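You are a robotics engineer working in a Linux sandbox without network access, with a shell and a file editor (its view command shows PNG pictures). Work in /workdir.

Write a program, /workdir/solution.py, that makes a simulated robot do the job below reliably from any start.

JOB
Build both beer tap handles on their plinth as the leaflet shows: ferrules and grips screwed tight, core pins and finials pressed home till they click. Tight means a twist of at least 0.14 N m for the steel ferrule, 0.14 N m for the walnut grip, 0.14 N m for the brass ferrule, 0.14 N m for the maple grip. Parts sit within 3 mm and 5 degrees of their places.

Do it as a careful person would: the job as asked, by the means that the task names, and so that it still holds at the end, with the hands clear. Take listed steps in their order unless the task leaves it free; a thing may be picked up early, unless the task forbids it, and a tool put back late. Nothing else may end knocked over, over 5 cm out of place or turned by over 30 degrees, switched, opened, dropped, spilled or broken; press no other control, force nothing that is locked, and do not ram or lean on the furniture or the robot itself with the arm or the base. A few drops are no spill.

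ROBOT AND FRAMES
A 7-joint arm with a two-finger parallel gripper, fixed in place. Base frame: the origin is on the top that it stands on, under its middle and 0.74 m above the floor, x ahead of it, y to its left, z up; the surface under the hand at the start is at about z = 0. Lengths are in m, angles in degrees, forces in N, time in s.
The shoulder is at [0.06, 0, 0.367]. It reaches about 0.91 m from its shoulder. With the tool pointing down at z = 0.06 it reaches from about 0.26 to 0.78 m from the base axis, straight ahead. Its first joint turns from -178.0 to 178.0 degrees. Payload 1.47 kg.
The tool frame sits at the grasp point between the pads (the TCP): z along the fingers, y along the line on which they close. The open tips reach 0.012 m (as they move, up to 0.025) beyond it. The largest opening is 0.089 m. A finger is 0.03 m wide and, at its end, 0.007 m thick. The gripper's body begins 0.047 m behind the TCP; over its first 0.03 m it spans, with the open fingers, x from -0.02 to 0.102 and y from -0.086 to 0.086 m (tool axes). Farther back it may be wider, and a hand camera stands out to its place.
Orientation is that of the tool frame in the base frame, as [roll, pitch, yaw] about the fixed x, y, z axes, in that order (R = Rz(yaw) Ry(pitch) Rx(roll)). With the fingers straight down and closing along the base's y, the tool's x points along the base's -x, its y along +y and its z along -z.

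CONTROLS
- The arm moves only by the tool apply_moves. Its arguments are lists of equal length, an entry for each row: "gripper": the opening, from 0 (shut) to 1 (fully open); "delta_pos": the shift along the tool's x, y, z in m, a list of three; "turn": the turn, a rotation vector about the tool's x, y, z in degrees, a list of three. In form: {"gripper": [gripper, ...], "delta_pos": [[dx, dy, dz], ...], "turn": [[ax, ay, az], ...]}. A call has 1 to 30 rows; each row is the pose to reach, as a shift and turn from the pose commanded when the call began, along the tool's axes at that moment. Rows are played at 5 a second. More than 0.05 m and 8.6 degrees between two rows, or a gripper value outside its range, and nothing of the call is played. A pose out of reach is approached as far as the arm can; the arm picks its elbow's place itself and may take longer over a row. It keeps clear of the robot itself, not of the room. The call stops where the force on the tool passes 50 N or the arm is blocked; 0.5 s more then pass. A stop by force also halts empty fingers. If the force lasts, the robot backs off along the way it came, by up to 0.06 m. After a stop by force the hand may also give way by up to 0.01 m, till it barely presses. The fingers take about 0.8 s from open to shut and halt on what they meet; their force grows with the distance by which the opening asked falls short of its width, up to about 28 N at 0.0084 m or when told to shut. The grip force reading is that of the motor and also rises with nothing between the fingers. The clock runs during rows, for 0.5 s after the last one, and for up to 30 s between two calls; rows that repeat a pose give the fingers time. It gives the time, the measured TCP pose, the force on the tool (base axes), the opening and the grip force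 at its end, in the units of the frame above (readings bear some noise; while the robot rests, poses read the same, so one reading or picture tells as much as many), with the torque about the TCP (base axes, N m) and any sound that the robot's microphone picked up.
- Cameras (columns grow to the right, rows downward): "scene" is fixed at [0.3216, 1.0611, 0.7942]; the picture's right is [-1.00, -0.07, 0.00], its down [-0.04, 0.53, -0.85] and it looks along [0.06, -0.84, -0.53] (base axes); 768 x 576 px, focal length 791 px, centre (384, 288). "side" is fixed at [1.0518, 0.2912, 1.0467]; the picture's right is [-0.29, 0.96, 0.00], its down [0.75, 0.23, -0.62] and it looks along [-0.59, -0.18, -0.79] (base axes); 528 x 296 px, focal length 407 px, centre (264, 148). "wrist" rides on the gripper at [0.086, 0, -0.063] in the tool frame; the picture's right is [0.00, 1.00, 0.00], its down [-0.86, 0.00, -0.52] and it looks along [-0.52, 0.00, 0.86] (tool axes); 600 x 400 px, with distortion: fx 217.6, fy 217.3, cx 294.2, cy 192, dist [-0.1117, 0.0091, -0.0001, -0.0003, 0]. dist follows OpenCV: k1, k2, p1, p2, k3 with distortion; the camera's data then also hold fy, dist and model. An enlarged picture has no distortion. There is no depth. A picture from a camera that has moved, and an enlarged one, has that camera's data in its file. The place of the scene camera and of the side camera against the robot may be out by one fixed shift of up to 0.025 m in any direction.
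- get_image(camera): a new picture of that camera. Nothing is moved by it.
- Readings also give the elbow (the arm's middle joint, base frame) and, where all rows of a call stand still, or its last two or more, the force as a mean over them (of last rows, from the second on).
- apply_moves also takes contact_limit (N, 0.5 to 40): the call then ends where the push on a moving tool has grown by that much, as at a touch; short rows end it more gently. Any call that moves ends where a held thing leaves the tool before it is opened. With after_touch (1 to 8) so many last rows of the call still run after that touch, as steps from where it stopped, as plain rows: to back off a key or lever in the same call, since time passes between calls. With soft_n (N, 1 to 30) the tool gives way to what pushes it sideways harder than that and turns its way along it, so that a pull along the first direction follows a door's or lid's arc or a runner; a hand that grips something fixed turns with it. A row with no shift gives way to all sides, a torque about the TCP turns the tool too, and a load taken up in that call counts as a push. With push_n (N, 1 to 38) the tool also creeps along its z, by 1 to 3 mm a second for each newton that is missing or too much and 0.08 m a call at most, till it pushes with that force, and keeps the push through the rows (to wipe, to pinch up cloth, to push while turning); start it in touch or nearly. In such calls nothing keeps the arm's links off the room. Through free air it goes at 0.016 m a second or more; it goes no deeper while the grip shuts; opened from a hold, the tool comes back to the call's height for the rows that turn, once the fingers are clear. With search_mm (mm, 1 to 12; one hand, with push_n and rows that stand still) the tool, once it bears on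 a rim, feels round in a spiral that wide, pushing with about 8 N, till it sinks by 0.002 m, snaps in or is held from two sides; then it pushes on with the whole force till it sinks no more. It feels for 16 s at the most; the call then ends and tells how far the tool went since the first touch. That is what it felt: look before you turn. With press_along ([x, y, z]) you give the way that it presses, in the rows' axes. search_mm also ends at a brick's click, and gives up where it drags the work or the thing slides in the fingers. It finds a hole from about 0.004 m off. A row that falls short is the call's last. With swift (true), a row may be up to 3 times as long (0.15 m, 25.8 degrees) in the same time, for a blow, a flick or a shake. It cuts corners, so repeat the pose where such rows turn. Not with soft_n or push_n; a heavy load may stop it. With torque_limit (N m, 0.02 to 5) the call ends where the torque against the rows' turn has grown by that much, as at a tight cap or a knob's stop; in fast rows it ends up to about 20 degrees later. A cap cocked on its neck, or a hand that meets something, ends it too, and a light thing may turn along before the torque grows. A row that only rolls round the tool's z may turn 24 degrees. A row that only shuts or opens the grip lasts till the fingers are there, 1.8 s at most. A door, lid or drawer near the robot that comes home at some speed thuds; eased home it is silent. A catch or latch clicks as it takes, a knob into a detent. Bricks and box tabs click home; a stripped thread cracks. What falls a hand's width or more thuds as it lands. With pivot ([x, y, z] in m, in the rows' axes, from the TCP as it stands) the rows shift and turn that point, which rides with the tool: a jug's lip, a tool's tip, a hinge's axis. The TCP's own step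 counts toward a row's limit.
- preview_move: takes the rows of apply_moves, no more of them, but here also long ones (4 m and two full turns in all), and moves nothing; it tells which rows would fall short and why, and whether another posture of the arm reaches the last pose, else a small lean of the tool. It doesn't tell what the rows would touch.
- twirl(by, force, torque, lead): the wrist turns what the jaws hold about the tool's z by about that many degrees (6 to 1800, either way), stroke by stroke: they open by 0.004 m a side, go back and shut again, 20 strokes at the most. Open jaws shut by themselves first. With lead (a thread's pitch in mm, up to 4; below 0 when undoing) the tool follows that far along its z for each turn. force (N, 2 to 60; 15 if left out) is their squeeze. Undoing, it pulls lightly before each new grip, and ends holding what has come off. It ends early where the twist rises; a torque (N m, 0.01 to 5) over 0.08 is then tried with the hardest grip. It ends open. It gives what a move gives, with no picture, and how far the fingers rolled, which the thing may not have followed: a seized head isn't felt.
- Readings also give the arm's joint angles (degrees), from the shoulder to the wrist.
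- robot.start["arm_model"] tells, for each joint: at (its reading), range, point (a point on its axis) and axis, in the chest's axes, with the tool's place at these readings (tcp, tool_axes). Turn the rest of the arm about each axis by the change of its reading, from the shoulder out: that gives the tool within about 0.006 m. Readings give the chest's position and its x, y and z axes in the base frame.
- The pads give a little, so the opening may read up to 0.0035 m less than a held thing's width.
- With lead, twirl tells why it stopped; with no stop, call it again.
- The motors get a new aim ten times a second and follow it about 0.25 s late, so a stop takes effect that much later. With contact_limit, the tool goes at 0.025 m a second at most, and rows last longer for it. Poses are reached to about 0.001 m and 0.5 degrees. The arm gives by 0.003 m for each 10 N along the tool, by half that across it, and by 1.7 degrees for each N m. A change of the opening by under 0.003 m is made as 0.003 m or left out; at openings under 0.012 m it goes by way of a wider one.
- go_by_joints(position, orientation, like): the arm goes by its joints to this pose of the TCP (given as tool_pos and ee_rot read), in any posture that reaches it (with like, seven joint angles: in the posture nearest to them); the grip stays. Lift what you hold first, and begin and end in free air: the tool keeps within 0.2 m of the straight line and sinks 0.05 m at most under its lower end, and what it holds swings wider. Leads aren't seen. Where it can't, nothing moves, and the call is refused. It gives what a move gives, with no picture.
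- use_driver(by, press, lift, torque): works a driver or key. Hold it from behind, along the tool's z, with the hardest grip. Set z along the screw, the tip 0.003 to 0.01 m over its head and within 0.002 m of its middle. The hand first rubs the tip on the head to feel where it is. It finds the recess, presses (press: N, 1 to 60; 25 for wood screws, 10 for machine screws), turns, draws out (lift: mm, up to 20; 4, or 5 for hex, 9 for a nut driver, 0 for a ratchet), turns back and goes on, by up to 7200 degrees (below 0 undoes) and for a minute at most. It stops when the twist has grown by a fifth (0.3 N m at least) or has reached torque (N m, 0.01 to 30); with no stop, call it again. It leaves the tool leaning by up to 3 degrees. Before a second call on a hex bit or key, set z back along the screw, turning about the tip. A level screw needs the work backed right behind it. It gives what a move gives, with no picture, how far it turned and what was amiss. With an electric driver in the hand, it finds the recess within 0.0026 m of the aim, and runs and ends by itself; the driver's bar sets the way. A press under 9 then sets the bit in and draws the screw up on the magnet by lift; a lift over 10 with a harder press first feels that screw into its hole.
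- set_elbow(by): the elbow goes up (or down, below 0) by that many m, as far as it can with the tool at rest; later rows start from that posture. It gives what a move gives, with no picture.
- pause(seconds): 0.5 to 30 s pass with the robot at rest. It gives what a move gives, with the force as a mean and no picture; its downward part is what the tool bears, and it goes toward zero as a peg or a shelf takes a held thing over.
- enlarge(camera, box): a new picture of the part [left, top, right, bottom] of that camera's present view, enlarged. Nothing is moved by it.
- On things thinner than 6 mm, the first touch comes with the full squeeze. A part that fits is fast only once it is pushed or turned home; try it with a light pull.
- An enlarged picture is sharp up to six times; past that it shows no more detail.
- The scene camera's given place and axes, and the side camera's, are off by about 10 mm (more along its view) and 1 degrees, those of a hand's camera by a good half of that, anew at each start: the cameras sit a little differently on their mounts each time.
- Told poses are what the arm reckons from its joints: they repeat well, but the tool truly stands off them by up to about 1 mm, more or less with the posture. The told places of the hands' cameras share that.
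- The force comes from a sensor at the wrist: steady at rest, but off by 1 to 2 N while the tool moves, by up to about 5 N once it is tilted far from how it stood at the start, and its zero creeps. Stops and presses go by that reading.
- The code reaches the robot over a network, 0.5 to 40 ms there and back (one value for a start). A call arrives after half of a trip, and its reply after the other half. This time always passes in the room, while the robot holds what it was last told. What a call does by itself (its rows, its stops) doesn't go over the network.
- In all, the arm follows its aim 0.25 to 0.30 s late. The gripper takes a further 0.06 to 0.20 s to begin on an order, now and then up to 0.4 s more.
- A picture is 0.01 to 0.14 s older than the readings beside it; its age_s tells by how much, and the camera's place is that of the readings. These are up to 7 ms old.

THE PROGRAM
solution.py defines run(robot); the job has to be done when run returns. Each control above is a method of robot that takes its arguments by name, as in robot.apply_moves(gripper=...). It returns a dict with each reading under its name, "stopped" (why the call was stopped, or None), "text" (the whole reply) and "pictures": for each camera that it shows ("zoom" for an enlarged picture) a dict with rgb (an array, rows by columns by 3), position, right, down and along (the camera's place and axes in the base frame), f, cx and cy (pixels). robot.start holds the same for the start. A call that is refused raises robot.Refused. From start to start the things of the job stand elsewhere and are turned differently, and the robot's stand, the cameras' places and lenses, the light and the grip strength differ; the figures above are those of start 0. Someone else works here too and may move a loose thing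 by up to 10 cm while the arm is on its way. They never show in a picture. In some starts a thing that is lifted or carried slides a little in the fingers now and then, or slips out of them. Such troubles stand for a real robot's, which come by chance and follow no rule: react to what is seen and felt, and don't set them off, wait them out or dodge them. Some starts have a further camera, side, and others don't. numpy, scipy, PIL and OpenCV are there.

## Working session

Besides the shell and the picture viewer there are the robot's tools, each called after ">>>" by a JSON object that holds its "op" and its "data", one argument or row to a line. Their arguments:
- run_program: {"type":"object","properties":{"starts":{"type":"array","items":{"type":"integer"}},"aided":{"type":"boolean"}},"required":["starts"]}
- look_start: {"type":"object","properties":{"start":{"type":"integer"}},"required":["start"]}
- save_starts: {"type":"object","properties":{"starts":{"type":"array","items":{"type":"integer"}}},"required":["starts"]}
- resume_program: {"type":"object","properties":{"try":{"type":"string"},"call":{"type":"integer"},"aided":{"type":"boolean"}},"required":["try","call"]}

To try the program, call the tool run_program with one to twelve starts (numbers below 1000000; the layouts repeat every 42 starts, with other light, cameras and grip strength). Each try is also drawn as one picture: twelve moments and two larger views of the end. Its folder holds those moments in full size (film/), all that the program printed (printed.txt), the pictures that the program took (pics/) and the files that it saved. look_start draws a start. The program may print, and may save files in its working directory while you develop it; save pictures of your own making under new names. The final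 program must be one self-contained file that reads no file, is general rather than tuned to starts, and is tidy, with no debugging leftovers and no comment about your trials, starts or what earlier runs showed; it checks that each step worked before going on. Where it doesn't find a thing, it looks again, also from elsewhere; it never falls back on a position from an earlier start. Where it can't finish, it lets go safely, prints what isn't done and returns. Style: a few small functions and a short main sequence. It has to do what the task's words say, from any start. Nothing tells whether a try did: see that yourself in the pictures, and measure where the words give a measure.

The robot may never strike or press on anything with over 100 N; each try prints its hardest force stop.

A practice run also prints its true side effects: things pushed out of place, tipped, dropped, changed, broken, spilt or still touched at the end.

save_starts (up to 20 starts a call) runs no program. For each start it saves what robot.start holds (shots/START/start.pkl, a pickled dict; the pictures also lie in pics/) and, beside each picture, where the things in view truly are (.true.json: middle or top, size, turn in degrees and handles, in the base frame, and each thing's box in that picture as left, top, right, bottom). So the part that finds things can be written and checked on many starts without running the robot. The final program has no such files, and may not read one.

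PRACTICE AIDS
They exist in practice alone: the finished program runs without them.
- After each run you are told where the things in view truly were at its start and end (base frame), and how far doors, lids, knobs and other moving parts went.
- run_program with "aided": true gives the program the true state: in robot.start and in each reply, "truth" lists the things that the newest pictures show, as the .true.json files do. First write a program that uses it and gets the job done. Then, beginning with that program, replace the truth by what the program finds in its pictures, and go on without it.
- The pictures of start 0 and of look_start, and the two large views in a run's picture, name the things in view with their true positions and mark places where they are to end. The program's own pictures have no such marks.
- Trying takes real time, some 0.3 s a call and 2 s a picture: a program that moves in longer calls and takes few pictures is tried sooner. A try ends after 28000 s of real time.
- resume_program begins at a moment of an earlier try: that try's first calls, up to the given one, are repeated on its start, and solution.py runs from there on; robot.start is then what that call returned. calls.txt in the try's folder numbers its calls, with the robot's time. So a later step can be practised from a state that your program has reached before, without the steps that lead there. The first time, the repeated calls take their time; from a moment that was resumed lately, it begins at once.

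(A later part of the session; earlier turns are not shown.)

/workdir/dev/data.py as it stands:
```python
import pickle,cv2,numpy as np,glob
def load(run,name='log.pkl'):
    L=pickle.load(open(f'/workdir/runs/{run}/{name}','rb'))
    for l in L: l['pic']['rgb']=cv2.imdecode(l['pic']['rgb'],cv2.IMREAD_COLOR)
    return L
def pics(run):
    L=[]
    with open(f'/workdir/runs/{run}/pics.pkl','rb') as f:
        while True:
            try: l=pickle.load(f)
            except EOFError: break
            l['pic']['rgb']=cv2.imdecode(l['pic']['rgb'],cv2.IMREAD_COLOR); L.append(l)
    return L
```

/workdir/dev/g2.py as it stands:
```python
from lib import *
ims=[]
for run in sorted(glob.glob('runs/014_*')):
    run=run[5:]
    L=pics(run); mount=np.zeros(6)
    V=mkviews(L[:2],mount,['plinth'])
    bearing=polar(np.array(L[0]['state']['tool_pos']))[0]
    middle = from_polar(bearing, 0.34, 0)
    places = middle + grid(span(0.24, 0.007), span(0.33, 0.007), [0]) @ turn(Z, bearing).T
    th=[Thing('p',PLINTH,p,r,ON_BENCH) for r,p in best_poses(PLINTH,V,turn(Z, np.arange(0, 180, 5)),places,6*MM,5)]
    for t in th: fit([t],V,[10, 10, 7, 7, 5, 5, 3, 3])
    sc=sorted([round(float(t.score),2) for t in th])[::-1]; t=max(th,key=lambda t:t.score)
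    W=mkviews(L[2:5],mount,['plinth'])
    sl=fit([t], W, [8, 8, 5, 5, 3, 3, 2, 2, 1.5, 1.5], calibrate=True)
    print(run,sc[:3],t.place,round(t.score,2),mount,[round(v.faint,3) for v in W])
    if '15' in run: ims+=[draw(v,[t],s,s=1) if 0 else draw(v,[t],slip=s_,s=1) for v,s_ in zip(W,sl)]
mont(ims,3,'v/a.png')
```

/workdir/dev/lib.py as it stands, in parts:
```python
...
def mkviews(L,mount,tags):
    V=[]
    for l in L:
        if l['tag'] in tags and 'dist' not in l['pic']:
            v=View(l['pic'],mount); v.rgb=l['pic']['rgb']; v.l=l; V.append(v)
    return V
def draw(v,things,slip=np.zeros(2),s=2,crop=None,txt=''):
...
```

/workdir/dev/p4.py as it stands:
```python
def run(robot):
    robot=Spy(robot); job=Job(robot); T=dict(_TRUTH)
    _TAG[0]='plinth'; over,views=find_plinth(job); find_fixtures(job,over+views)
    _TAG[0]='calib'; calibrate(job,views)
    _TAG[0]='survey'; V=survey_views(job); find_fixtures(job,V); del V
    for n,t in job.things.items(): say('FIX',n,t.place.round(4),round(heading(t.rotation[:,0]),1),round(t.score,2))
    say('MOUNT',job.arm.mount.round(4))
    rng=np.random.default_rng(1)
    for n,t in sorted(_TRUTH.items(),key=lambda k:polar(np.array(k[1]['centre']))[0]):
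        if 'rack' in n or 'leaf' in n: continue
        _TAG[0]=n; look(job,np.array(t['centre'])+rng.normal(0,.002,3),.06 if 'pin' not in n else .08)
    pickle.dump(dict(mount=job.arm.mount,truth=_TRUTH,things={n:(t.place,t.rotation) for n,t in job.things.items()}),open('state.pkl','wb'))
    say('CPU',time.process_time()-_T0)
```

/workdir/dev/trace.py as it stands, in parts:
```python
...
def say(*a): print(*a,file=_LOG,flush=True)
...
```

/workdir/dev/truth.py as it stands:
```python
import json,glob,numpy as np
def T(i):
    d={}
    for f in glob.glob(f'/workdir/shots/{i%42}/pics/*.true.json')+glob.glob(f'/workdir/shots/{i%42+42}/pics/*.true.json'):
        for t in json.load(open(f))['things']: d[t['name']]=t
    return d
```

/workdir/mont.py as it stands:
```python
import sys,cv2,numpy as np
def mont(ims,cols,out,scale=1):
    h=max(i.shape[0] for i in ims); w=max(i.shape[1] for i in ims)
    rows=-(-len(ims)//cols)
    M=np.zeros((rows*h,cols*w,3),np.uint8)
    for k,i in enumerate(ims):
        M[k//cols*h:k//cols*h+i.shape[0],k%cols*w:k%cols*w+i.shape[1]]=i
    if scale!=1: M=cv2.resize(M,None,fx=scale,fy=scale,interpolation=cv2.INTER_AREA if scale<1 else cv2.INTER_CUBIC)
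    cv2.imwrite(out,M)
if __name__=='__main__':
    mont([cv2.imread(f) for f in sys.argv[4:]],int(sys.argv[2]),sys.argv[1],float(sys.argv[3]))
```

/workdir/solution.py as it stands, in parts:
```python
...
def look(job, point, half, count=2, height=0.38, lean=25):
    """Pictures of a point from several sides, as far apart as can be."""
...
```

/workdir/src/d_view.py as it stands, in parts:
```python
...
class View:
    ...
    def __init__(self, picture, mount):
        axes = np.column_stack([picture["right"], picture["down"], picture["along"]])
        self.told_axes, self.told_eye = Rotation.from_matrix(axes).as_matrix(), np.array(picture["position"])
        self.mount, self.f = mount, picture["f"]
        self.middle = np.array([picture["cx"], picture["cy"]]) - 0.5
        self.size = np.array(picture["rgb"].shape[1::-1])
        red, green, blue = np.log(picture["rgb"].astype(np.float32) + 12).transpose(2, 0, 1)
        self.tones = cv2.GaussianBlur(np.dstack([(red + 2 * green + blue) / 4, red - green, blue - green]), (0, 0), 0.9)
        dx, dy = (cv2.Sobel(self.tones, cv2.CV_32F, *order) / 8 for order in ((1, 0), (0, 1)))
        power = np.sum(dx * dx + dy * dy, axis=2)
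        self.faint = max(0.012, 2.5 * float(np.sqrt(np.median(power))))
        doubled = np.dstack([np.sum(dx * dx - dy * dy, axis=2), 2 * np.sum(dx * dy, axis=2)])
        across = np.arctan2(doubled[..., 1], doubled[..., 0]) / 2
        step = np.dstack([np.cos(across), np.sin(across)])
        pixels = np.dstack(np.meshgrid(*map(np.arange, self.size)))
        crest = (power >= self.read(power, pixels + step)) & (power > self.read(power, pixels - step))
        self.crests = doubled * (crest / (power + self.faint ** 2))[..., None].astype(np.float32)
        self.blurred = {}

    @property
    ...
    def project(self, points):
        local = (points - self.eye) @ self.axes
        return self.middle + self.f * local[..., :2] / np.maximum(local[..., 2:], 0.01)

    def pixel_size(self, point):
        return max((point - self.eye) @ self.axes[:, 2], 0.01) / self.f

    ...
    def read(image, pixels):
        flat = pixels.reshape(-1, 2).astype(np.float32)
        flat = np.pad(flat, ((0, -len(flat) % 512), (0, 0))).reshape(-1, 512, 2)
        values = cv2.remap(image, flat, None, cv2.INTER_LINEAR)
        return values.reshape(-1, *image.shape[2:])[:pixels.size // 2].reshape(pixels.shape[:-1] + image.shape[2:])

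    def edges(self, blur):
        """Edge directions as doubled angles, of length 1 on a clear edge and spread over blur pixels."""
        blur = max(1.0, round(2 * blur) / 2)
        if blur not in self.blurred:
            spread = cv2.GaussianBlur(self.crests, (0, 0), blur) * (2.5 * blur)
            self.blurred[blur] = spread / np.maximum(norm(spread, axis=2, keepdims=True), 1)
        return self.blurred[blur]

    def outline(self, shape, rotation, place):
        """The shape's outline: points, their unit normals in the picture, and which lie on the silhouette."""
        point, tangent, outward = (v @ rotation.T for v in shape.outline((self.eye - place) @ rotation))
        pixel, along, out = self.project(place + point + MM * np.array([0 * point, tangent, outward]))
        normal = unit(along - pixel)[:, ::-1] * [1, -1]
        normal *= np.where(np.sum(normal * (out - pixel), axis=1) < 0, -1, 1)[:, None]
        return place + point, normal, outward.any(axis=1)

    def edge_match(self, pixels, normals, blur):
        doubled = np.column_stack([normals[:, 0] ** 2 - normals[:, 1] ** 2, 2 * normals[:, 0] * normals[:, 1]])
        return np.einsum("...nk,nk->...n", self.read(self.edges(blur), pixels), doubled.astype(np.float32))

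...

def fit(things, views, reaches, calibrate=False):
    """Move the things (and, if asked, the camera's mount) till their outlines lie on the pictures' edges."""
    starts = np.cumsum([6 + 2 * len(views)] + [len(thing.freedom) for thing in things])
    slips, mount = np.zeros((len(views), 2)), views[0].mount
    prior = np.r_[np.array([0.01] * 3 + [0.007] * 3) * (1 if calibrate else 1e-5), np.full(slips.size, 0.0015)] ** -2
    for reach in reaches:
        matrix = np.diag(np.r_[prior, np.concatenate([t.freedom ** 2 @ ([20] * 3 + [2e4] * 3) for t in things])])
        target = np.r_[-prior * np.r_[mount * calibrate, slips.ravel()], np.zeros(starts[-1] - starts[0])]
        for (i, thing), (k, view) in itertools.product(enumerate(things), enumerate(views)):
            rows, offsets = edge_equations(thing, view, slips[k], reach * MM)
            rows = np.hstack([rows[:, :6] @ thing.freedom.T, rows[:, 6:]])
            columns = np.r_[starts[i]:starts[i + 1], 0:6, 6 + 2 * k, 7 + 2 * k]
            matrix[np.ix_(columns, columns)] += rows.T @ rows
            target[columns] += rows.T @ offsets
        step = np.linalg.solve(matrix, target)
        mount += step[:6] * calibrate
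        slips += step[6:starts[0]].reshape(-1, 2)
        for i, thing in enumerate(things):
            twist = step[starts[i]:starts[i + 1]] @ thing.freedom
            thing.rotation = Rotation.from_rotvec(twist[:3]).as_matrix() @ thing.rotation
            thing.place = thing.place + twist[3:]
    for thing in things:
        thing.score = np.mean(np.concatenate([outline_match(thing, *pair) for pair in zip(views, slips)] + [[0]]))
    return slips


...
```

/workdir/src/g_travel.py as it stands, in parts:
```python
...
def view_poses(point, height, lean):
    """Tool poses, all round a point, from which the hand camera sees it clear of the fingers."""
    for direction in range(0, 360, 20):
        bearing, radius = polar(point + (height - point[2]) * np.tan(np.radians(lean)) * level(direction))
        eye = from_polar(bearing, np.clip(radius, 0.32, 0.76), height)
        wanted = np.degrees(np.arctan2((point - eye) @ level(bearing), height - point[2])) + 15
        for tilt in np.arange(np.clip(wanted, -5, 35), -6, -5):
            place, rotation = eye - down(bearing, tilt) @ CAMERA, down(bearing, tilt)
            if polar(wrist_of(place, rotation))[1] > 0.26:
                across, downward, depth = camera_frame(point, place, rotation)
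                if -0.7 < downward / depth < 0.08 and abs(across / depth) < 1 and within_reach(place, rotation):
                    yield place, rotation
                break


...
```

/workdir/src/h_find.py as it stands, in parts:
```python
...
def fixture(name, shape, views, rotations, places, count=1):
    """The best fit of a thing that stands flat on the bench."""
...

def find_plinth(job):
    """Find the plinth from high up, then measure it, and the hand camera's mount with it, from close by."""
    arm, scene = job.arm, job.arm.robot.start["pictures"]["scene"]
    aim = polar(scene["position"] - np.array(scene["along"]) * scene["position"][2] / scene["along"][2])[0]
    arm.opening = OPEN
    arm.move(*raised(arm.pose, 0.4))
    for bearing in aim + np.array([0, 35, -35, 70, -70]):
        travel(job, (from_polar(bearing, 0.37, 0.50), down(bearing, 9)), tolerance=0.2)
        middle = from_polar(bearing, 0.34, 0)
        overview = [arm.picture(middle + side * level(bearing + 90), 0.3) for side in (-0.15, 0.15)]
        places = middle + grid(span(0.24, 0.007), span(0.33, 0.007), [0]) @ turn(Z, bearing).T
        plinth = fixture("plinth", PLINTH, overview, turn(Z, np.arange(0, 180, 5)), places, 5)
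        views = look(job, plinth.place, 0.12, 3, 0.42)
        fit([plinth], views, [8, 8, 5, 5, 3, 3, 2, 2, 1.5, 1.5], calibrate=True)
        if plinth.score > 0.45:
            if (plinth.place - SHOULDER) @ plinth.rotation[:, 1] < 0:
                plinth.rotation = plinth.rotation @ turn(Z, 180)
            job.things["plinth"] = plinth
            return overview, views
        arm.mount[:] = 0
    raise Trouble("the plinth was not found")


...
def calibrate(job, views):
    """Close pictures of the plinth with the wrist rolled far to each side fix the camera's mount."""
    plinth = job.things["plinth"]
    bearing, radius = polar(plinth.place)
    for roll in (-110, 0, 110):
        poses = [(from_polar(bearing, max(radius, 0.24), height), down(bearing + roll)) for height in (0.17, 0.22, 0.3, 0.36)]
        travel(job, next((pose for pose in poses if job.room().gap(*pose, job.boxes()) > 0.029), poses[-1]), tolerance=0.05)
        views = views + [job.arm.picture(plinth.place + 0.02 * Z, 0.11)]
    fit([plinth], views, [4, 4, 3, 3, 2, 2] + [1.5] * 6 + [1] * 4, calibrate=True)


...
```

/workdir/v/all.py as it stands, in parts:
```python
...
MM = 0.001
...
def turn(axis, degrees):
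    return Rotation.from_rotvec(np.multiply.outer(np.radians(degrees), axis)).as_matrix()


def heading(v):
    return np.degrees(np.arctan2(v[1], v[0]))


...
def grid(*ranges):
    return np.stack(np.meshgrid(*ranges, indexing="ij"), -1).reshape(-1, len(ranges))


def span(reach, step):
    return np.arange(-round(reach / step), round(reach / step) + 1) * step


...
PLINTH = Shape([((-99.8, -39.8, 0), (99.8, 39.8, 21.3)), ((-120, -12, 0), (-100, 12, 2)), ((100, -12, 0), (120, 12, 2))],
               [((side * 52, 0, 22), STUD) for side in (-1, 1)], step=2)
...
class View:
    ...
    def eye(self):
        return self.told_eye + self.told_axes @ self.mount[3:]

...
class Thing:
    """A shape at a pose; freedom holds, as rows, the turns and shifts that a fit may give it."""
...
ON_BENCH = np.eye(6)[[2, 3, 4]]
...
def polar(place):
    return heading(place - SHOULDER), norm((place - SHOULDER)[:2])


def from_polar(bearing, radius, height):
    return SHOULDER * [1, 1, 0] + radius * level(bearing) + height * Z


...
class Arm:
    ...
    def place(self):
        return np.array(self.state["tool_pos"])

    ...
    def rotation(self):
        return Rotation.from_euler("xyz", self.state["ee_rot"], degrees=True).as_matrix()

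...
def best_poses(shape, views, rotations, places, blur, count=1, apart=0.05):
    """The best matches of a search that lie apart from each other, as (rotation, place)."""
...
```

View /workdir/v/a.png

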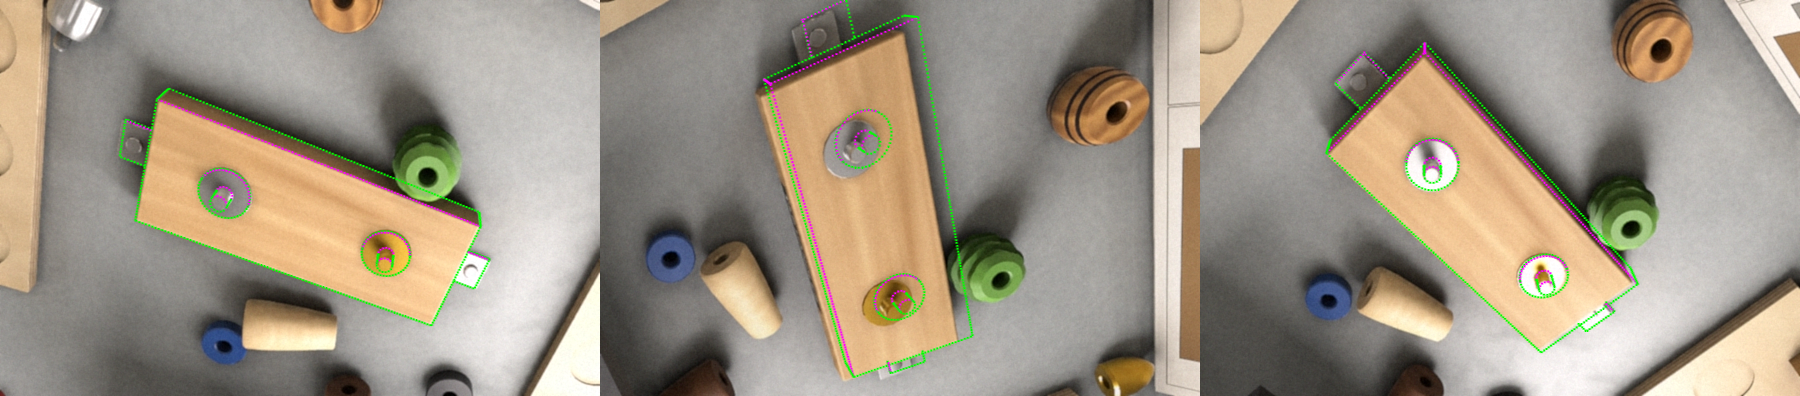

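```bash
cd /workdir && python3 - <<'E'
p='src/d_view.py'; s=open(p).read()
s=s.replace('''def fit(things, views, reaches, calibrate=False):
    """Move the things (and, if asked, the camera's mount) till their outlines lie on the pictures' edges."""
    starts = np.cumsum([6 + 2 * len(views)] + [len(thing.freedom) for thing in things])
    slips, mount = np.zeros((len(views), 2)), views[0].mount
''','''def best_slip(thing, view, reach):
    """The shift of the whole outline, up to reach (m), that lays it best on the picture's edges."""
    points, normals, _ = view.outline(thing.shape, thing.rotation, thing.place)
    size = view.pixel_size(thing.place)
    shifts = grid(*[span(reach, reach / 12)] * 2) / size
    match = view.edge_match(view.project(points[::2]) + shifts[:, None], normals[::2], reach / 12 / size)
    return shifts[match.sum(1).argmax()] / view.f


def fit(things, views, reaches, calibrate=False, astray=0):
    """Move the things (and, if asked, the camera's mount) till their outlines lie on the pictures' edges.

    With astray, each picture may at first show the first thing that far (m) from where it is expected.
    """
    starts = np.cumsum([6 + 2 * len(views)] + [len(thing.freedom) for thing in things])
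    slips = np.array([best_slip(things[0], view, astray) if astray else (0.0, 0.0) for view in views])
    mount = views[0].mount
''')
s=s.replace('''        if blur not in self.blurred:
            spread = cv2.GaussianBlur(self.crests, (0, 0), blur) * (2.5 * blur)
            self.blurred[blur] = spread / np.maximum(norm(spread, axis=2, keepdims=True), 1)
        return self.blurred[blur]
''','''        if blur != self.blur:
            spread = cv2.GaussianBlur(self.crests, (0, 0), blur) * (2.5 * blur)
            self.blur, self.spread = blur, spread / np.maximum(cv2.magnitude(*cv2.split(spread)), 1)[..., None]
        return self.spread
''').replace("        self.blurred = {}\n","        self.blur, self.spread = None, None\n")
open(p,'w').write(s)
p='src/g_travel.py'; s=open(p).read()
s=s.replace("np.clip(radius, 0.32, 0.76)","np.clip(radius, 0.345, 0.76)")
open(p,'w').write(s)
p='src/h_find.py'; s=open(p).read()
s=s.replace("[8, 8, 5, 5, 3, 3, 2, 2, 1.5, 1.5], calibrate=True)","[4, 4, 3, 3, 2, 2, 1.5, 1.5], calibrate=True, astray=0.024)")
s=s.replace("[1] * 4, calibrate=True)","[1] * 4, calibrate=True, astray=0.012)")
s=s.replace("np.array([0, 35, -35, 70, -70])","np.array([0, 15, -15])").replace("if plinth.score > 0.45","if plinth.score > 0.4")
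open(p,'w').write(s)
E
sed -i 's/\[8, 8, 5, 5, 3, 3, 2, 2, 1.5, 1.5\], calibrate=True/[4,4,3,3,2,2,1.5,1.5], calibrate=True, astray=0.024/' dev/g2.py; python3 dev/g2.py
cat > dev/g3.py <<'E'
from lib import *
for h,lean in((.45,20),(.38,25),(.42,25)):
  print(h,[(round(float(r),2),len(list(view_poses(from_polar(10,r,.015),h,lean)))) for r in np.arange(.05,.85,.07)])
E
python3 dev/g3.py
```

```text
014_start0 [0.54, 0.29, 0.28] [ 0.3444 -0.0927  0.    ] 0.69 [-0.0035 -0.0017 -0.0019 -0.0014 -0.002  -0.0093] [0.026, 0.026, 0.026]
014_start12 [0.52, 0.21, 0.2] [ 0.1315 -0.3012  0.    ] 0.66 [ 0.0006 -0.0043  0.0015 -0.0026 -0.0019 -0.0069] [0.03, 0.032, 0.032]
014_start15 [0.41, 0.23, 0.22] [0.3046 0.1743 0.    ] 0.38 [-0.0137  0.0002  0.0019  0.0051  0.0031 -0.0054] [0.024, 0.028, 0.025]
014_start23 [0.57, 0.26, 0.24] [0.2558 0.1319 0.    ] 0.71 [-0.0017 -0.0008 -0.0024 -0.0031 -0.0063 -0.0061] [0.024, 0.024, 0.022]
014_start27 [0.58, 0.21, 0.17] [0.4195 0.3063 0.    ] 0.66 [ 0.0058  0.0011  0.0013 -0.0015 -0.0018  0.0033] [0.025, 0.025, 0.025]
014_start28 [0.46, 0.22, 0.21] [ 0.201  -0.2311  0.    ] 0.68 [-0.0015  0.0032  0.0061 -0.0036 -0.0114  0.004 ] [0.018, 0.019, 0.018]
014_start6 [0.5, 0.26, 0.2] [ 0.2721 -0.092   0.    ] 0.66 [-0.0095  0.0043  0.0029 -0.003  -0.0033 -0.0036] [0.035, 0.031, 0.033]
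014_start7 [0.54, 0.2, 0.18] [0.3074 0.1812 0.    ] 0.66 [-0.0066 -0.0076 -0.0033  0.0022  0.0017 -0.0043] [0.024, 0.022, 0.022]
0.45 [(0.05, 14), (0.12, 16), (0.19, 18), (0.26, 18), (0.33, 18), (0.4, 12), (0.47, 14), (0.54, 16), (0.61, 14), (0.68, 12), (0.75, 18), (0.82, 18)]
0.38 [(0.05, 6), (0.12, 12), (0.19, 18), (0.26, 18), (0.33, 18), (0.4, 12), (0.47, 14), (0.54, 16), (0.61, 14), (0.68, 18), (0.75, 18), (0.82, 18)]
0.42 [(0.05, 10), (0.12, 14), (0.19, 18), (0.26, 18), (0.33, 18), (0.4, 12), (0.47, 14), (0.54, 14), (0.61, 12), (0.68, 16), (0.75, 18), (0.82, 18)]
```

```bash
cd /workdir && cat > dev/g4.py <<'E'
from lib import *
L=pics('014_start15'); mount=np.zeros(6)
W=mkviews(L[:25],mount,['plinth']); ims=[]
for v in W:
    places=np.array([.307,.183,0])+grid(span(.03,.003),span(.03,.003),[0])
    (r,p),=best_poses(PLINTH,[v],turn(Z,np.arange(80,100,1.)),places,2*MM)
    t=Thing('p',PLINTH,p,r,ON_BENCH); fit([t],[v],[3,3,2,2,1.5,1.5]); s=t.score
    t.freedom=np.eye(6)[2:]; fit([t],[v],[3,3,2,2,1.5,1.5])
    print(v.l['n'],t.place,round(heading(t.rotation[:,0]),1),round(s,2),round(t.score,2),v.l['pic'].get('age_s'),v.eye,round(v.f))
    if len(ims)<5: ims.append(draw(v,[t],s=1))
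mont(ims[2:],3,'v/a.png')
E
python3 dev/g4.py | head -12
```

```text
5 [ 0.3055  0.1816 -0.0184] 89.8 0.41 0.54 0.091 [0.4593 0.1952 0.5711] 317
6 [ 0.3057  0.1813 -0.0171] 89.8 0.41 0.56 0.111 [0.4593 0.1952 0.5711] 319
9 [ 0.3064  0.1808 -0.0089] 89.9 0.22 0.39 0.113 [0.504  0.1822 0.4171] 716
12 [ 0.2995  0.18   -0.008 ] 89.8 0.23 0.34 0.117 [0.2116 0.3515 0.415 ] 674
15 [ 0.3071  0.1849 -0.0032] 89.7 0.33 0.35 0.12 [0.4077 0.3502 0.4159] 722
18 [ 0.3031  0.1818 -0.0153] 89.7 0.35 0.51 0.096 [0.2743 0.3891 0.5705] 317
19 [ 0.3037  0.1802 -0.0189] 89.7 0.41 0.57 0.096 [0.2743 0.3892 0.5706] 318
22 [ 0.3024  0.1802 -0.0072] 89.8 0.26 0.35 0.104 [0.2679 0.3774 0.4168] 692
25 [ 0.3071  0.1767 -0.0037] 89.8 0.36 0.4 0.1 [0.3998 0.0175 0.4159] 636
28 [ 0.3073  0.1834 -0.0063] 89.9 0.22 0.32 0.116 [0.4852 0.2526 0.4154] 724
31 [ 0.3084  0.1806 -0.0164] 90.0 0.39 0.49 0.12 [ 0.4986 -0.0692  0.5718] 318
32 [ 0.3084  0.1804 -0.0157] 90.0 0.39 0.48 0.089 [ 0.4986 -0.0691  0.5718] 320
```

View /workdir/v/a.png

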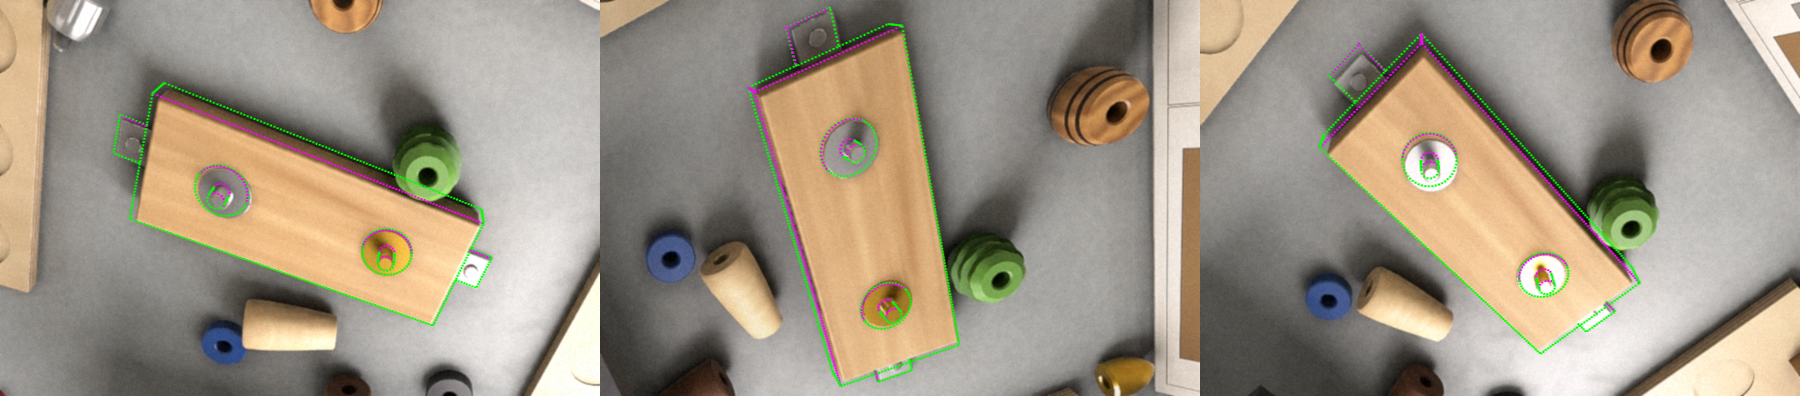

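```bash
cd /workdir && python3 - <<'E'
p='src/h_find.py'; s=open(p).read()
s=s.replace('''        fit([plinth], views, [4, 4, 3, 3, 2, 2, 1.5, 1.5], calibrate=True, astray=0.024)
''','''        plinth, arm.mount[:] = max((plinth_and_mount(plinth, views, depth) for depth in span(0.02, 0.01)),
                                   key=lambda pair: pair[0].score)
''')
s=s.replace('''def find_plinth(job):''','''def plinth_and_mount(rough, views, depth):
    """Fit both, supposing at first that the camera sits this much farther along its view than it is told."""
    plinth = Thing("plinth", PLINTH, rough.place, rough.rotation, ON_BENCH)
    views[0].mount[:] = [0, 0, 0, 0, 0, depth]
    fit([plinth], views, [4, 4, 3, 3, 2, 2, 1.5, 1.5], calibrate=True, astray=0.024)
    return plinth, views[0].mount.copy()


def find_plinth(job):''')
open(p,'w').write(s)
p='src/d_view.py'; s=open(p).read()
s=s.replace("np.array([0.01] * 3 + [0.007] * 3)","np.array([0.01, 0.01, 0.01, 0.007, 0.007, 0.012])")
open(p,'w').write(s)
E
cat > dev/g2.py <<'E'
from lib import *
for run in sorted(glob.glob('runs/014_*')):
    run=run[5:]
    L=pics(run); mount=np.zeros(6)
    V=mkviews(L[:2],mount,['plinth'])
    bearing=polar(np.array(L[0]['state']['tool_pos']))[0]
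    middle = from_polar(bearing, 0.34, 0)
    places = middle + grid(span(0.24, 0.007), span(0.33, 0.007), [0]) @ turn(Z, bearing).T
    t=fixture('p',PLINTH,V,turn(Z, np.arange(0, 180, 5)),places,5)
    W=mkviews(L[2:5],mount,['plinth'])
    R=[plinth_and_mount(t,W,d) for d in span(.02,.01)]
    t,m=max(R,key=lambda r:r[0].score)
    print(run,[round(float(r[0].score),2) for r in R],t.place,m)
E
python3 dev/g2.py
```

```text
014_start0 [0.69, 0.69, 0.69, 0.66, 0.39] [ 0.3445 -0.0928  0.    ] [-0.0038 -0.0016 -0.0019 -0.0015 -0.0023 -0.0095]
014_start12 [0.66, 0.66, 0.66, 0.66, 0.32] [ 0.1316 -0.3013  0.    ] [ 0.0006 -0.0042  0.0013 -0.0027 -0.002  -0.007 ]
014_start15 [0.66, 0.63, 0.38, 0.31, 0.21] [0.3088 0.1796 0.    ] [-0.0104  0.0001 -0.0016  0.0036  0.0005 -0.0212]
014_start23 [0.71, 0.71, 0.71, 0.71, 0.44] [0.2557 0.1319 0.    ] [-0.0018 -0.001  -0.0024 -0.003  -0.0063 -0.0059]
014_start27 [0.5, 0.66, 0.66, 0.66, 0.63] [0.4195 0.3062 0.    ] [ 0.0059  0.0011  0.0013 -0.0015 -0.0017  0.0034]
014_start28 [0.37, 0.68, 0.68, 0.68, 0.68] [ 0.201  -0.2311  0.    ] [-0.0015  0.0032  0.006  -0.0037 -0.0114  0.004 ]
014_start6 [0.66, 0.66, 0.66, 0.59, 0.33] [ 0.2721 -0.0921  0.    ] [-0.0095  0.0042  0.0029 -0.0029 -0.0033 -0.0036]
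014_start7 [0.66, 0.66, 0.66, 0.63, 0.41] [0.3078 0.1819 0.    ] [-0.0051 -0.0082 -0.0031  0.0022  0.0019 -0.0051]
```

```bash
cd /workdir && sed -i 's/^    _TAG\[0\]=n; look/XX/' dev/p4.py && python3 - <<'E'
p='dev/p4.py'; s=open(p).read()
s=s.replace("""        _TAG[0]=n; look(job,np.array(t['centre'])+rng.normal(0,.002,3),.06 if 'pin' not in n else .08)""","""        _TAG[0]=n
        try: look(job,np.array(t['centre'])+rng.normal(0,.002,3),.06 if 'pin' not in n else .08)
        except Trouble as e: say('TROUBLE',n,e)""")
s=s.replace("say('CPU',","import resource; say('MEM',resource.getrusage(0).ru_maxrss); say('CPU',")
open(p,'w').write(s)
E
cat src/*.py dev/trace.py dev/p4.py > solution.py; python3 -c "import solution"
```

```text
(no output)
```

>>> {"op": "run_program", "data": {
  "starts": [15,27],
  "aided": true
}}

```text
start 15: the program ran to its end; ended at 181 s after 171 calls; force stops 0; side effects: none; picture: runs/015_start15/film.png
truly, at the start (base frame, m): red collar middle [0.06, 0.369, 0.006], turned 168.0 degrees; white collar middle [0.491, 0.44, 0.006], turned -69.0 degrees; wooden barrel middle [0.439, 0.2, 0.021], turned 62.0 degrees; black collar middle [0.207, 0.04, 0.006], turned -44.0 degrees; blue collar middle [0.187, 0.208, 0.006], turned -164.0 degrees; wooden hop cone middle [0.37, 0.126, 0.021], turned -104.0 degrees; steel ferrule middle [0.368, 0.331, 0.013], turned 163.0 degrees; walnut grip middle [0.16, 0.106, 0.016], turned -78.0 degrees; steel core pin middle [0.397, 0.418, 0.063], turned 92.0 degrees; steel finial middle [0.348, 0.536, 0.015], turned 39.0 degrees; brass ferrule middle [0.414, -0.13, 0.027], turned 25.0 degrees; maple grip middle [0.224, 0.168, 0.016], turned -166.0 degrees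; brass core pin middle [0.405, -0.075, 0.063], turned 93.0 degrees; brass finial middle [0.457, 0.0, 0.014], turned 92.0 degrees; tap handle leaflet middle [0.576, 0.18, 0.133], turned -90.0 degrees; hop handle rack middle [0.307, -0.081, 0.02], turned -87.0 degrees
truly, at the end (base frame, m): red collar middle [0.06, 0.369, 0.006], turned 168.0 degrees; white collar middle [0.491, 0.44, 0.006], turned -69.0 degrees; wooden barrel middle [0.439, 0.2, 0.021], turned 62.0 degrees; black collar middle [0.207, 0.04, 0.006], turned -44.0 degrees; blue collar middle [0.187, 0.208, 0.006], turned -164.0 degrees; wooden hop cone middle [0.37, 0.126, 0.021], turned -104.0 degrees; steel ferrule middle [0.368, 0.331, 0.013], turned 163.0 degrees; walnut grip middle [0.16, 0.106, 0.016], turned -78.0 degrees; steel core pin middle [0.397, 0.418, 0.063], turned 92.0 degrees; steel finial middle [0.348, 0.536, 0.015], turned 39.0 degrees; brass ferrule middle [0.414, -0.13, 0.027], turned 25.0 degrees; maple grip middle [0.224, 0.168, 0.016], turned -166.0 degrees; brass core pin middle [0.405, -0.075, 0.063], turned 93.0 degrees; brass finial middle [0.457, 0.0, 0.014], turned 92.0 degrees

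start 27: the program ran to its end; ended at 173 s after 162 calls; force stops 0; side effects: none; picture: runs/015_start27/film.png
truly, at the start (base frame, m): red collar middle [0.137, 0.511, 0.006], turned -59.0 degrees; white collar middle [0.183, 0.198, 0.018], turned 47.0 degrees; wooden barrel middle [0.46, 0.169, 0.021], turned 4.0 degrees; black collar middle [0.733, 0.398, 0.006], turned -58.0 degrees; blue collar middle [0.333, 0.223, 0.006], turned 5.0 degrees; wooden hop cone middle [0.426, 0.397, 0.021], turned 68.0 degrees; steel ferrule middle [0.248, 0.31, 0.013], turned -117.0 degrees; walnut grip middle [0.311, 0.108, 0.016], turned -53.0 degrees; steel core pin middle [0.17, 0.383, 0.063], turned 172.0 degrees; steel finial middle [0.154, 0.272, 0.029], turned -90.0 degrees; brass ferrule middle [0.714, 0.452, 0.013], turned -79.0 degrees; maple grip middle [0.556, 0.332, 0.023], turned 77.0 degrees; brass core pin middle [0.642, 0.314, 0.063], turned 176.0 degrees; brass finial middle [0.392, 0.22, 0.016], turned -120.0 degrees; hop handle rack middle [0.636, 0.217, 0.02], turned -4.0 degrees
truly, at the end (base frame, m): red collar middle [0.137, 0.511, 0.006], turned -59.0 degrees; white collar middle [0.183, 0.198, 0.018], turned 47.0 degrees; wooden barrel middle [0.46, 0.169, 0.021], turned 4.0 degrees; black collar middle [0.733, 0.398, 0.006], turned -58.0 degrees; blue collar middle [0.333, 0.223, 0.006], turned 5.0 degrees; wooden hop cone middle [0.426, 0.397, 0.021], turned 68.0 degrees; steel ferrule middle [0.248, 0.31, 0.013], turned -117.0 degrees; walnut grip middle [0.311, 0.108, 0.016], turned -53.0 degrees; steel core pin middle [0.17, 0.383, 0.063], turned 172.0 degrees; steel finial middle [0.154, 0.272, 0.029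], turned -90.0 degrees; brass ferrule middle [0.714, 0.452, 0.013], turned -79.0 degrees; maple grip middle [0.556, 0.332, 0.023], turned 77.0 degrees; brass core pin middle [0.642, 0.314, 0.063], turned 176.0 degrees; brass finial middle [0.392, 0.22, 0.016], turned -120.0 degrees; tap handle leaflet middle [0.457, 0.569, 0.133], turned -1.0 degrees; barrel handle rack middle [0.156, 0.286, 0.02], turned -8.0 degrees
```

```bash
cd /workdir; grep -h "FIX\|MOUNT\|CPU\|MEM\|TROUBLE\|stopped in\|out of reach\|fall short" runs/015*/log.txt | cut -c1-250
```

```text
FIX stand [0. 0. 0.] 0.0 0.0
FIX plinth [0.3072 0.1795 0.    ] -90.0 0.66
FIX steel rack [0.2994 0.414  0.    ] -87.9 0.63
FIX brass rack [ 0.3074 -0.0809  0.    ] -86.8 0.59
FIX leaflet [0.4797 0.1799 0.005 ] -89.9 0.82
FIX leaflet foot [0.4797 0.1799 0.    ] -89.9 0.0
MOUNT [-0.0064  0.0034 -0.0031  0.001   0.0029 -0.0193]
161 preview_move {'stopped': None, 'would fall short': "row 11, 12, 13 (row 11: the arm would meet the robot's body; short by 0.009 m and 1.0 degrees; no clear posture reaches the last pose from here)", 'pictures': {}}
164 preview_move {'stopped': None, 'would fall short': "row 19, 20, 21 (row 19: the arm would meet the robot's body; short by 0.016 m and 3.0 degrees; no clear posture reaches the last pose from here)", 'pictures': {}}
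165 preview_move {'stopped': None, 'would fall short': "row 19, 20, 21 (row 19: the arm would meet the robot's body; short by 0.016 m and 3.0 degrees; no clear posture reaches the last pose from here)", 'pictures': {}}
168 preview_move {'stopped': None, 'would fall short': "row 19, 20, 21 (row 19: the arm would meet the robot's body; short by 0.016 m and 3.0 degrees; no clear posture reaches the last pose from here)", 'pictures': {}}
MEM 255684
CPU 21.003745762
FIX stand [0. 0. 0.] 0.0 0.0
FIX plinth [0.4196 0.3043 0.    ] -0.0 0.67
FIX steel rack [0.1545 0.2838 0.    ] -8.2 0.57
FIX brass rack [0.6348 0.2142 0.    ] -3.9 0.57
FIX leaflet [0.4546 0.4747 0.005 ] 0.5 0.47
FIX leaflet foot [0.4546 0.4747 0.    ] 0.5 0.0
MOUNT [ 0.0075 -0.0008  0.0035  0.0008 -0.0001  0.0045]
MEM 255812
CPU 21.936809862
```

```bash
cd /workdir && cat > dev/g5.py <<'E'
import sys; sys.path[:0]=['dev']
from truth import T
for i in range(42):
    d=T(i); o=[f"{n.replace('wooden ','')}:{t['tilt']:.0f}@{t['centre'][2]*1000:.0f}" for n,t in d.items() if 'rack' not in n and 'leaf' not in n and ((('ferrule' in n or 'grip' in n) and abs(t['tilt']-90)>12) or (not('ferrule' in n or 'grip' in n) and t['tilt']>5))]
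    if o: print(i,'; '.join(o))
E
python3 dev/g5.py
```

```text
0 white collar:6@19; steel finial:180@15
1 black collar:39@15; steel ferrule:142@16
3 steel finial:12@28
4 black collar:47@17
5 hop cone:7@22
6 steel finial:113@15
7 steel finial:141@15; brass finial:16@19
11 steel finial:128@15
13 red collar:47@16; blue collar:37@14; walnut grip:104@23
15 brass finial:90@14
21 barrel:94@20; blue collar:45@15
22 red collar:6@8
23 red collar:7@20
24 red collar:7@20; white collar:37@14; barrel:180@21
26 black collar:6@8; blue collar:39@14
27 maple grip:105@23
28 black collar:48@17
29 barrel:94@20; walnut grip:111@26
31 white collar:7@20; black collar:27@13
34 black collar:42@15; brass finial:8@30
38 black collar:10@9
39 white collar:43@15
41 red collar:27@13
```

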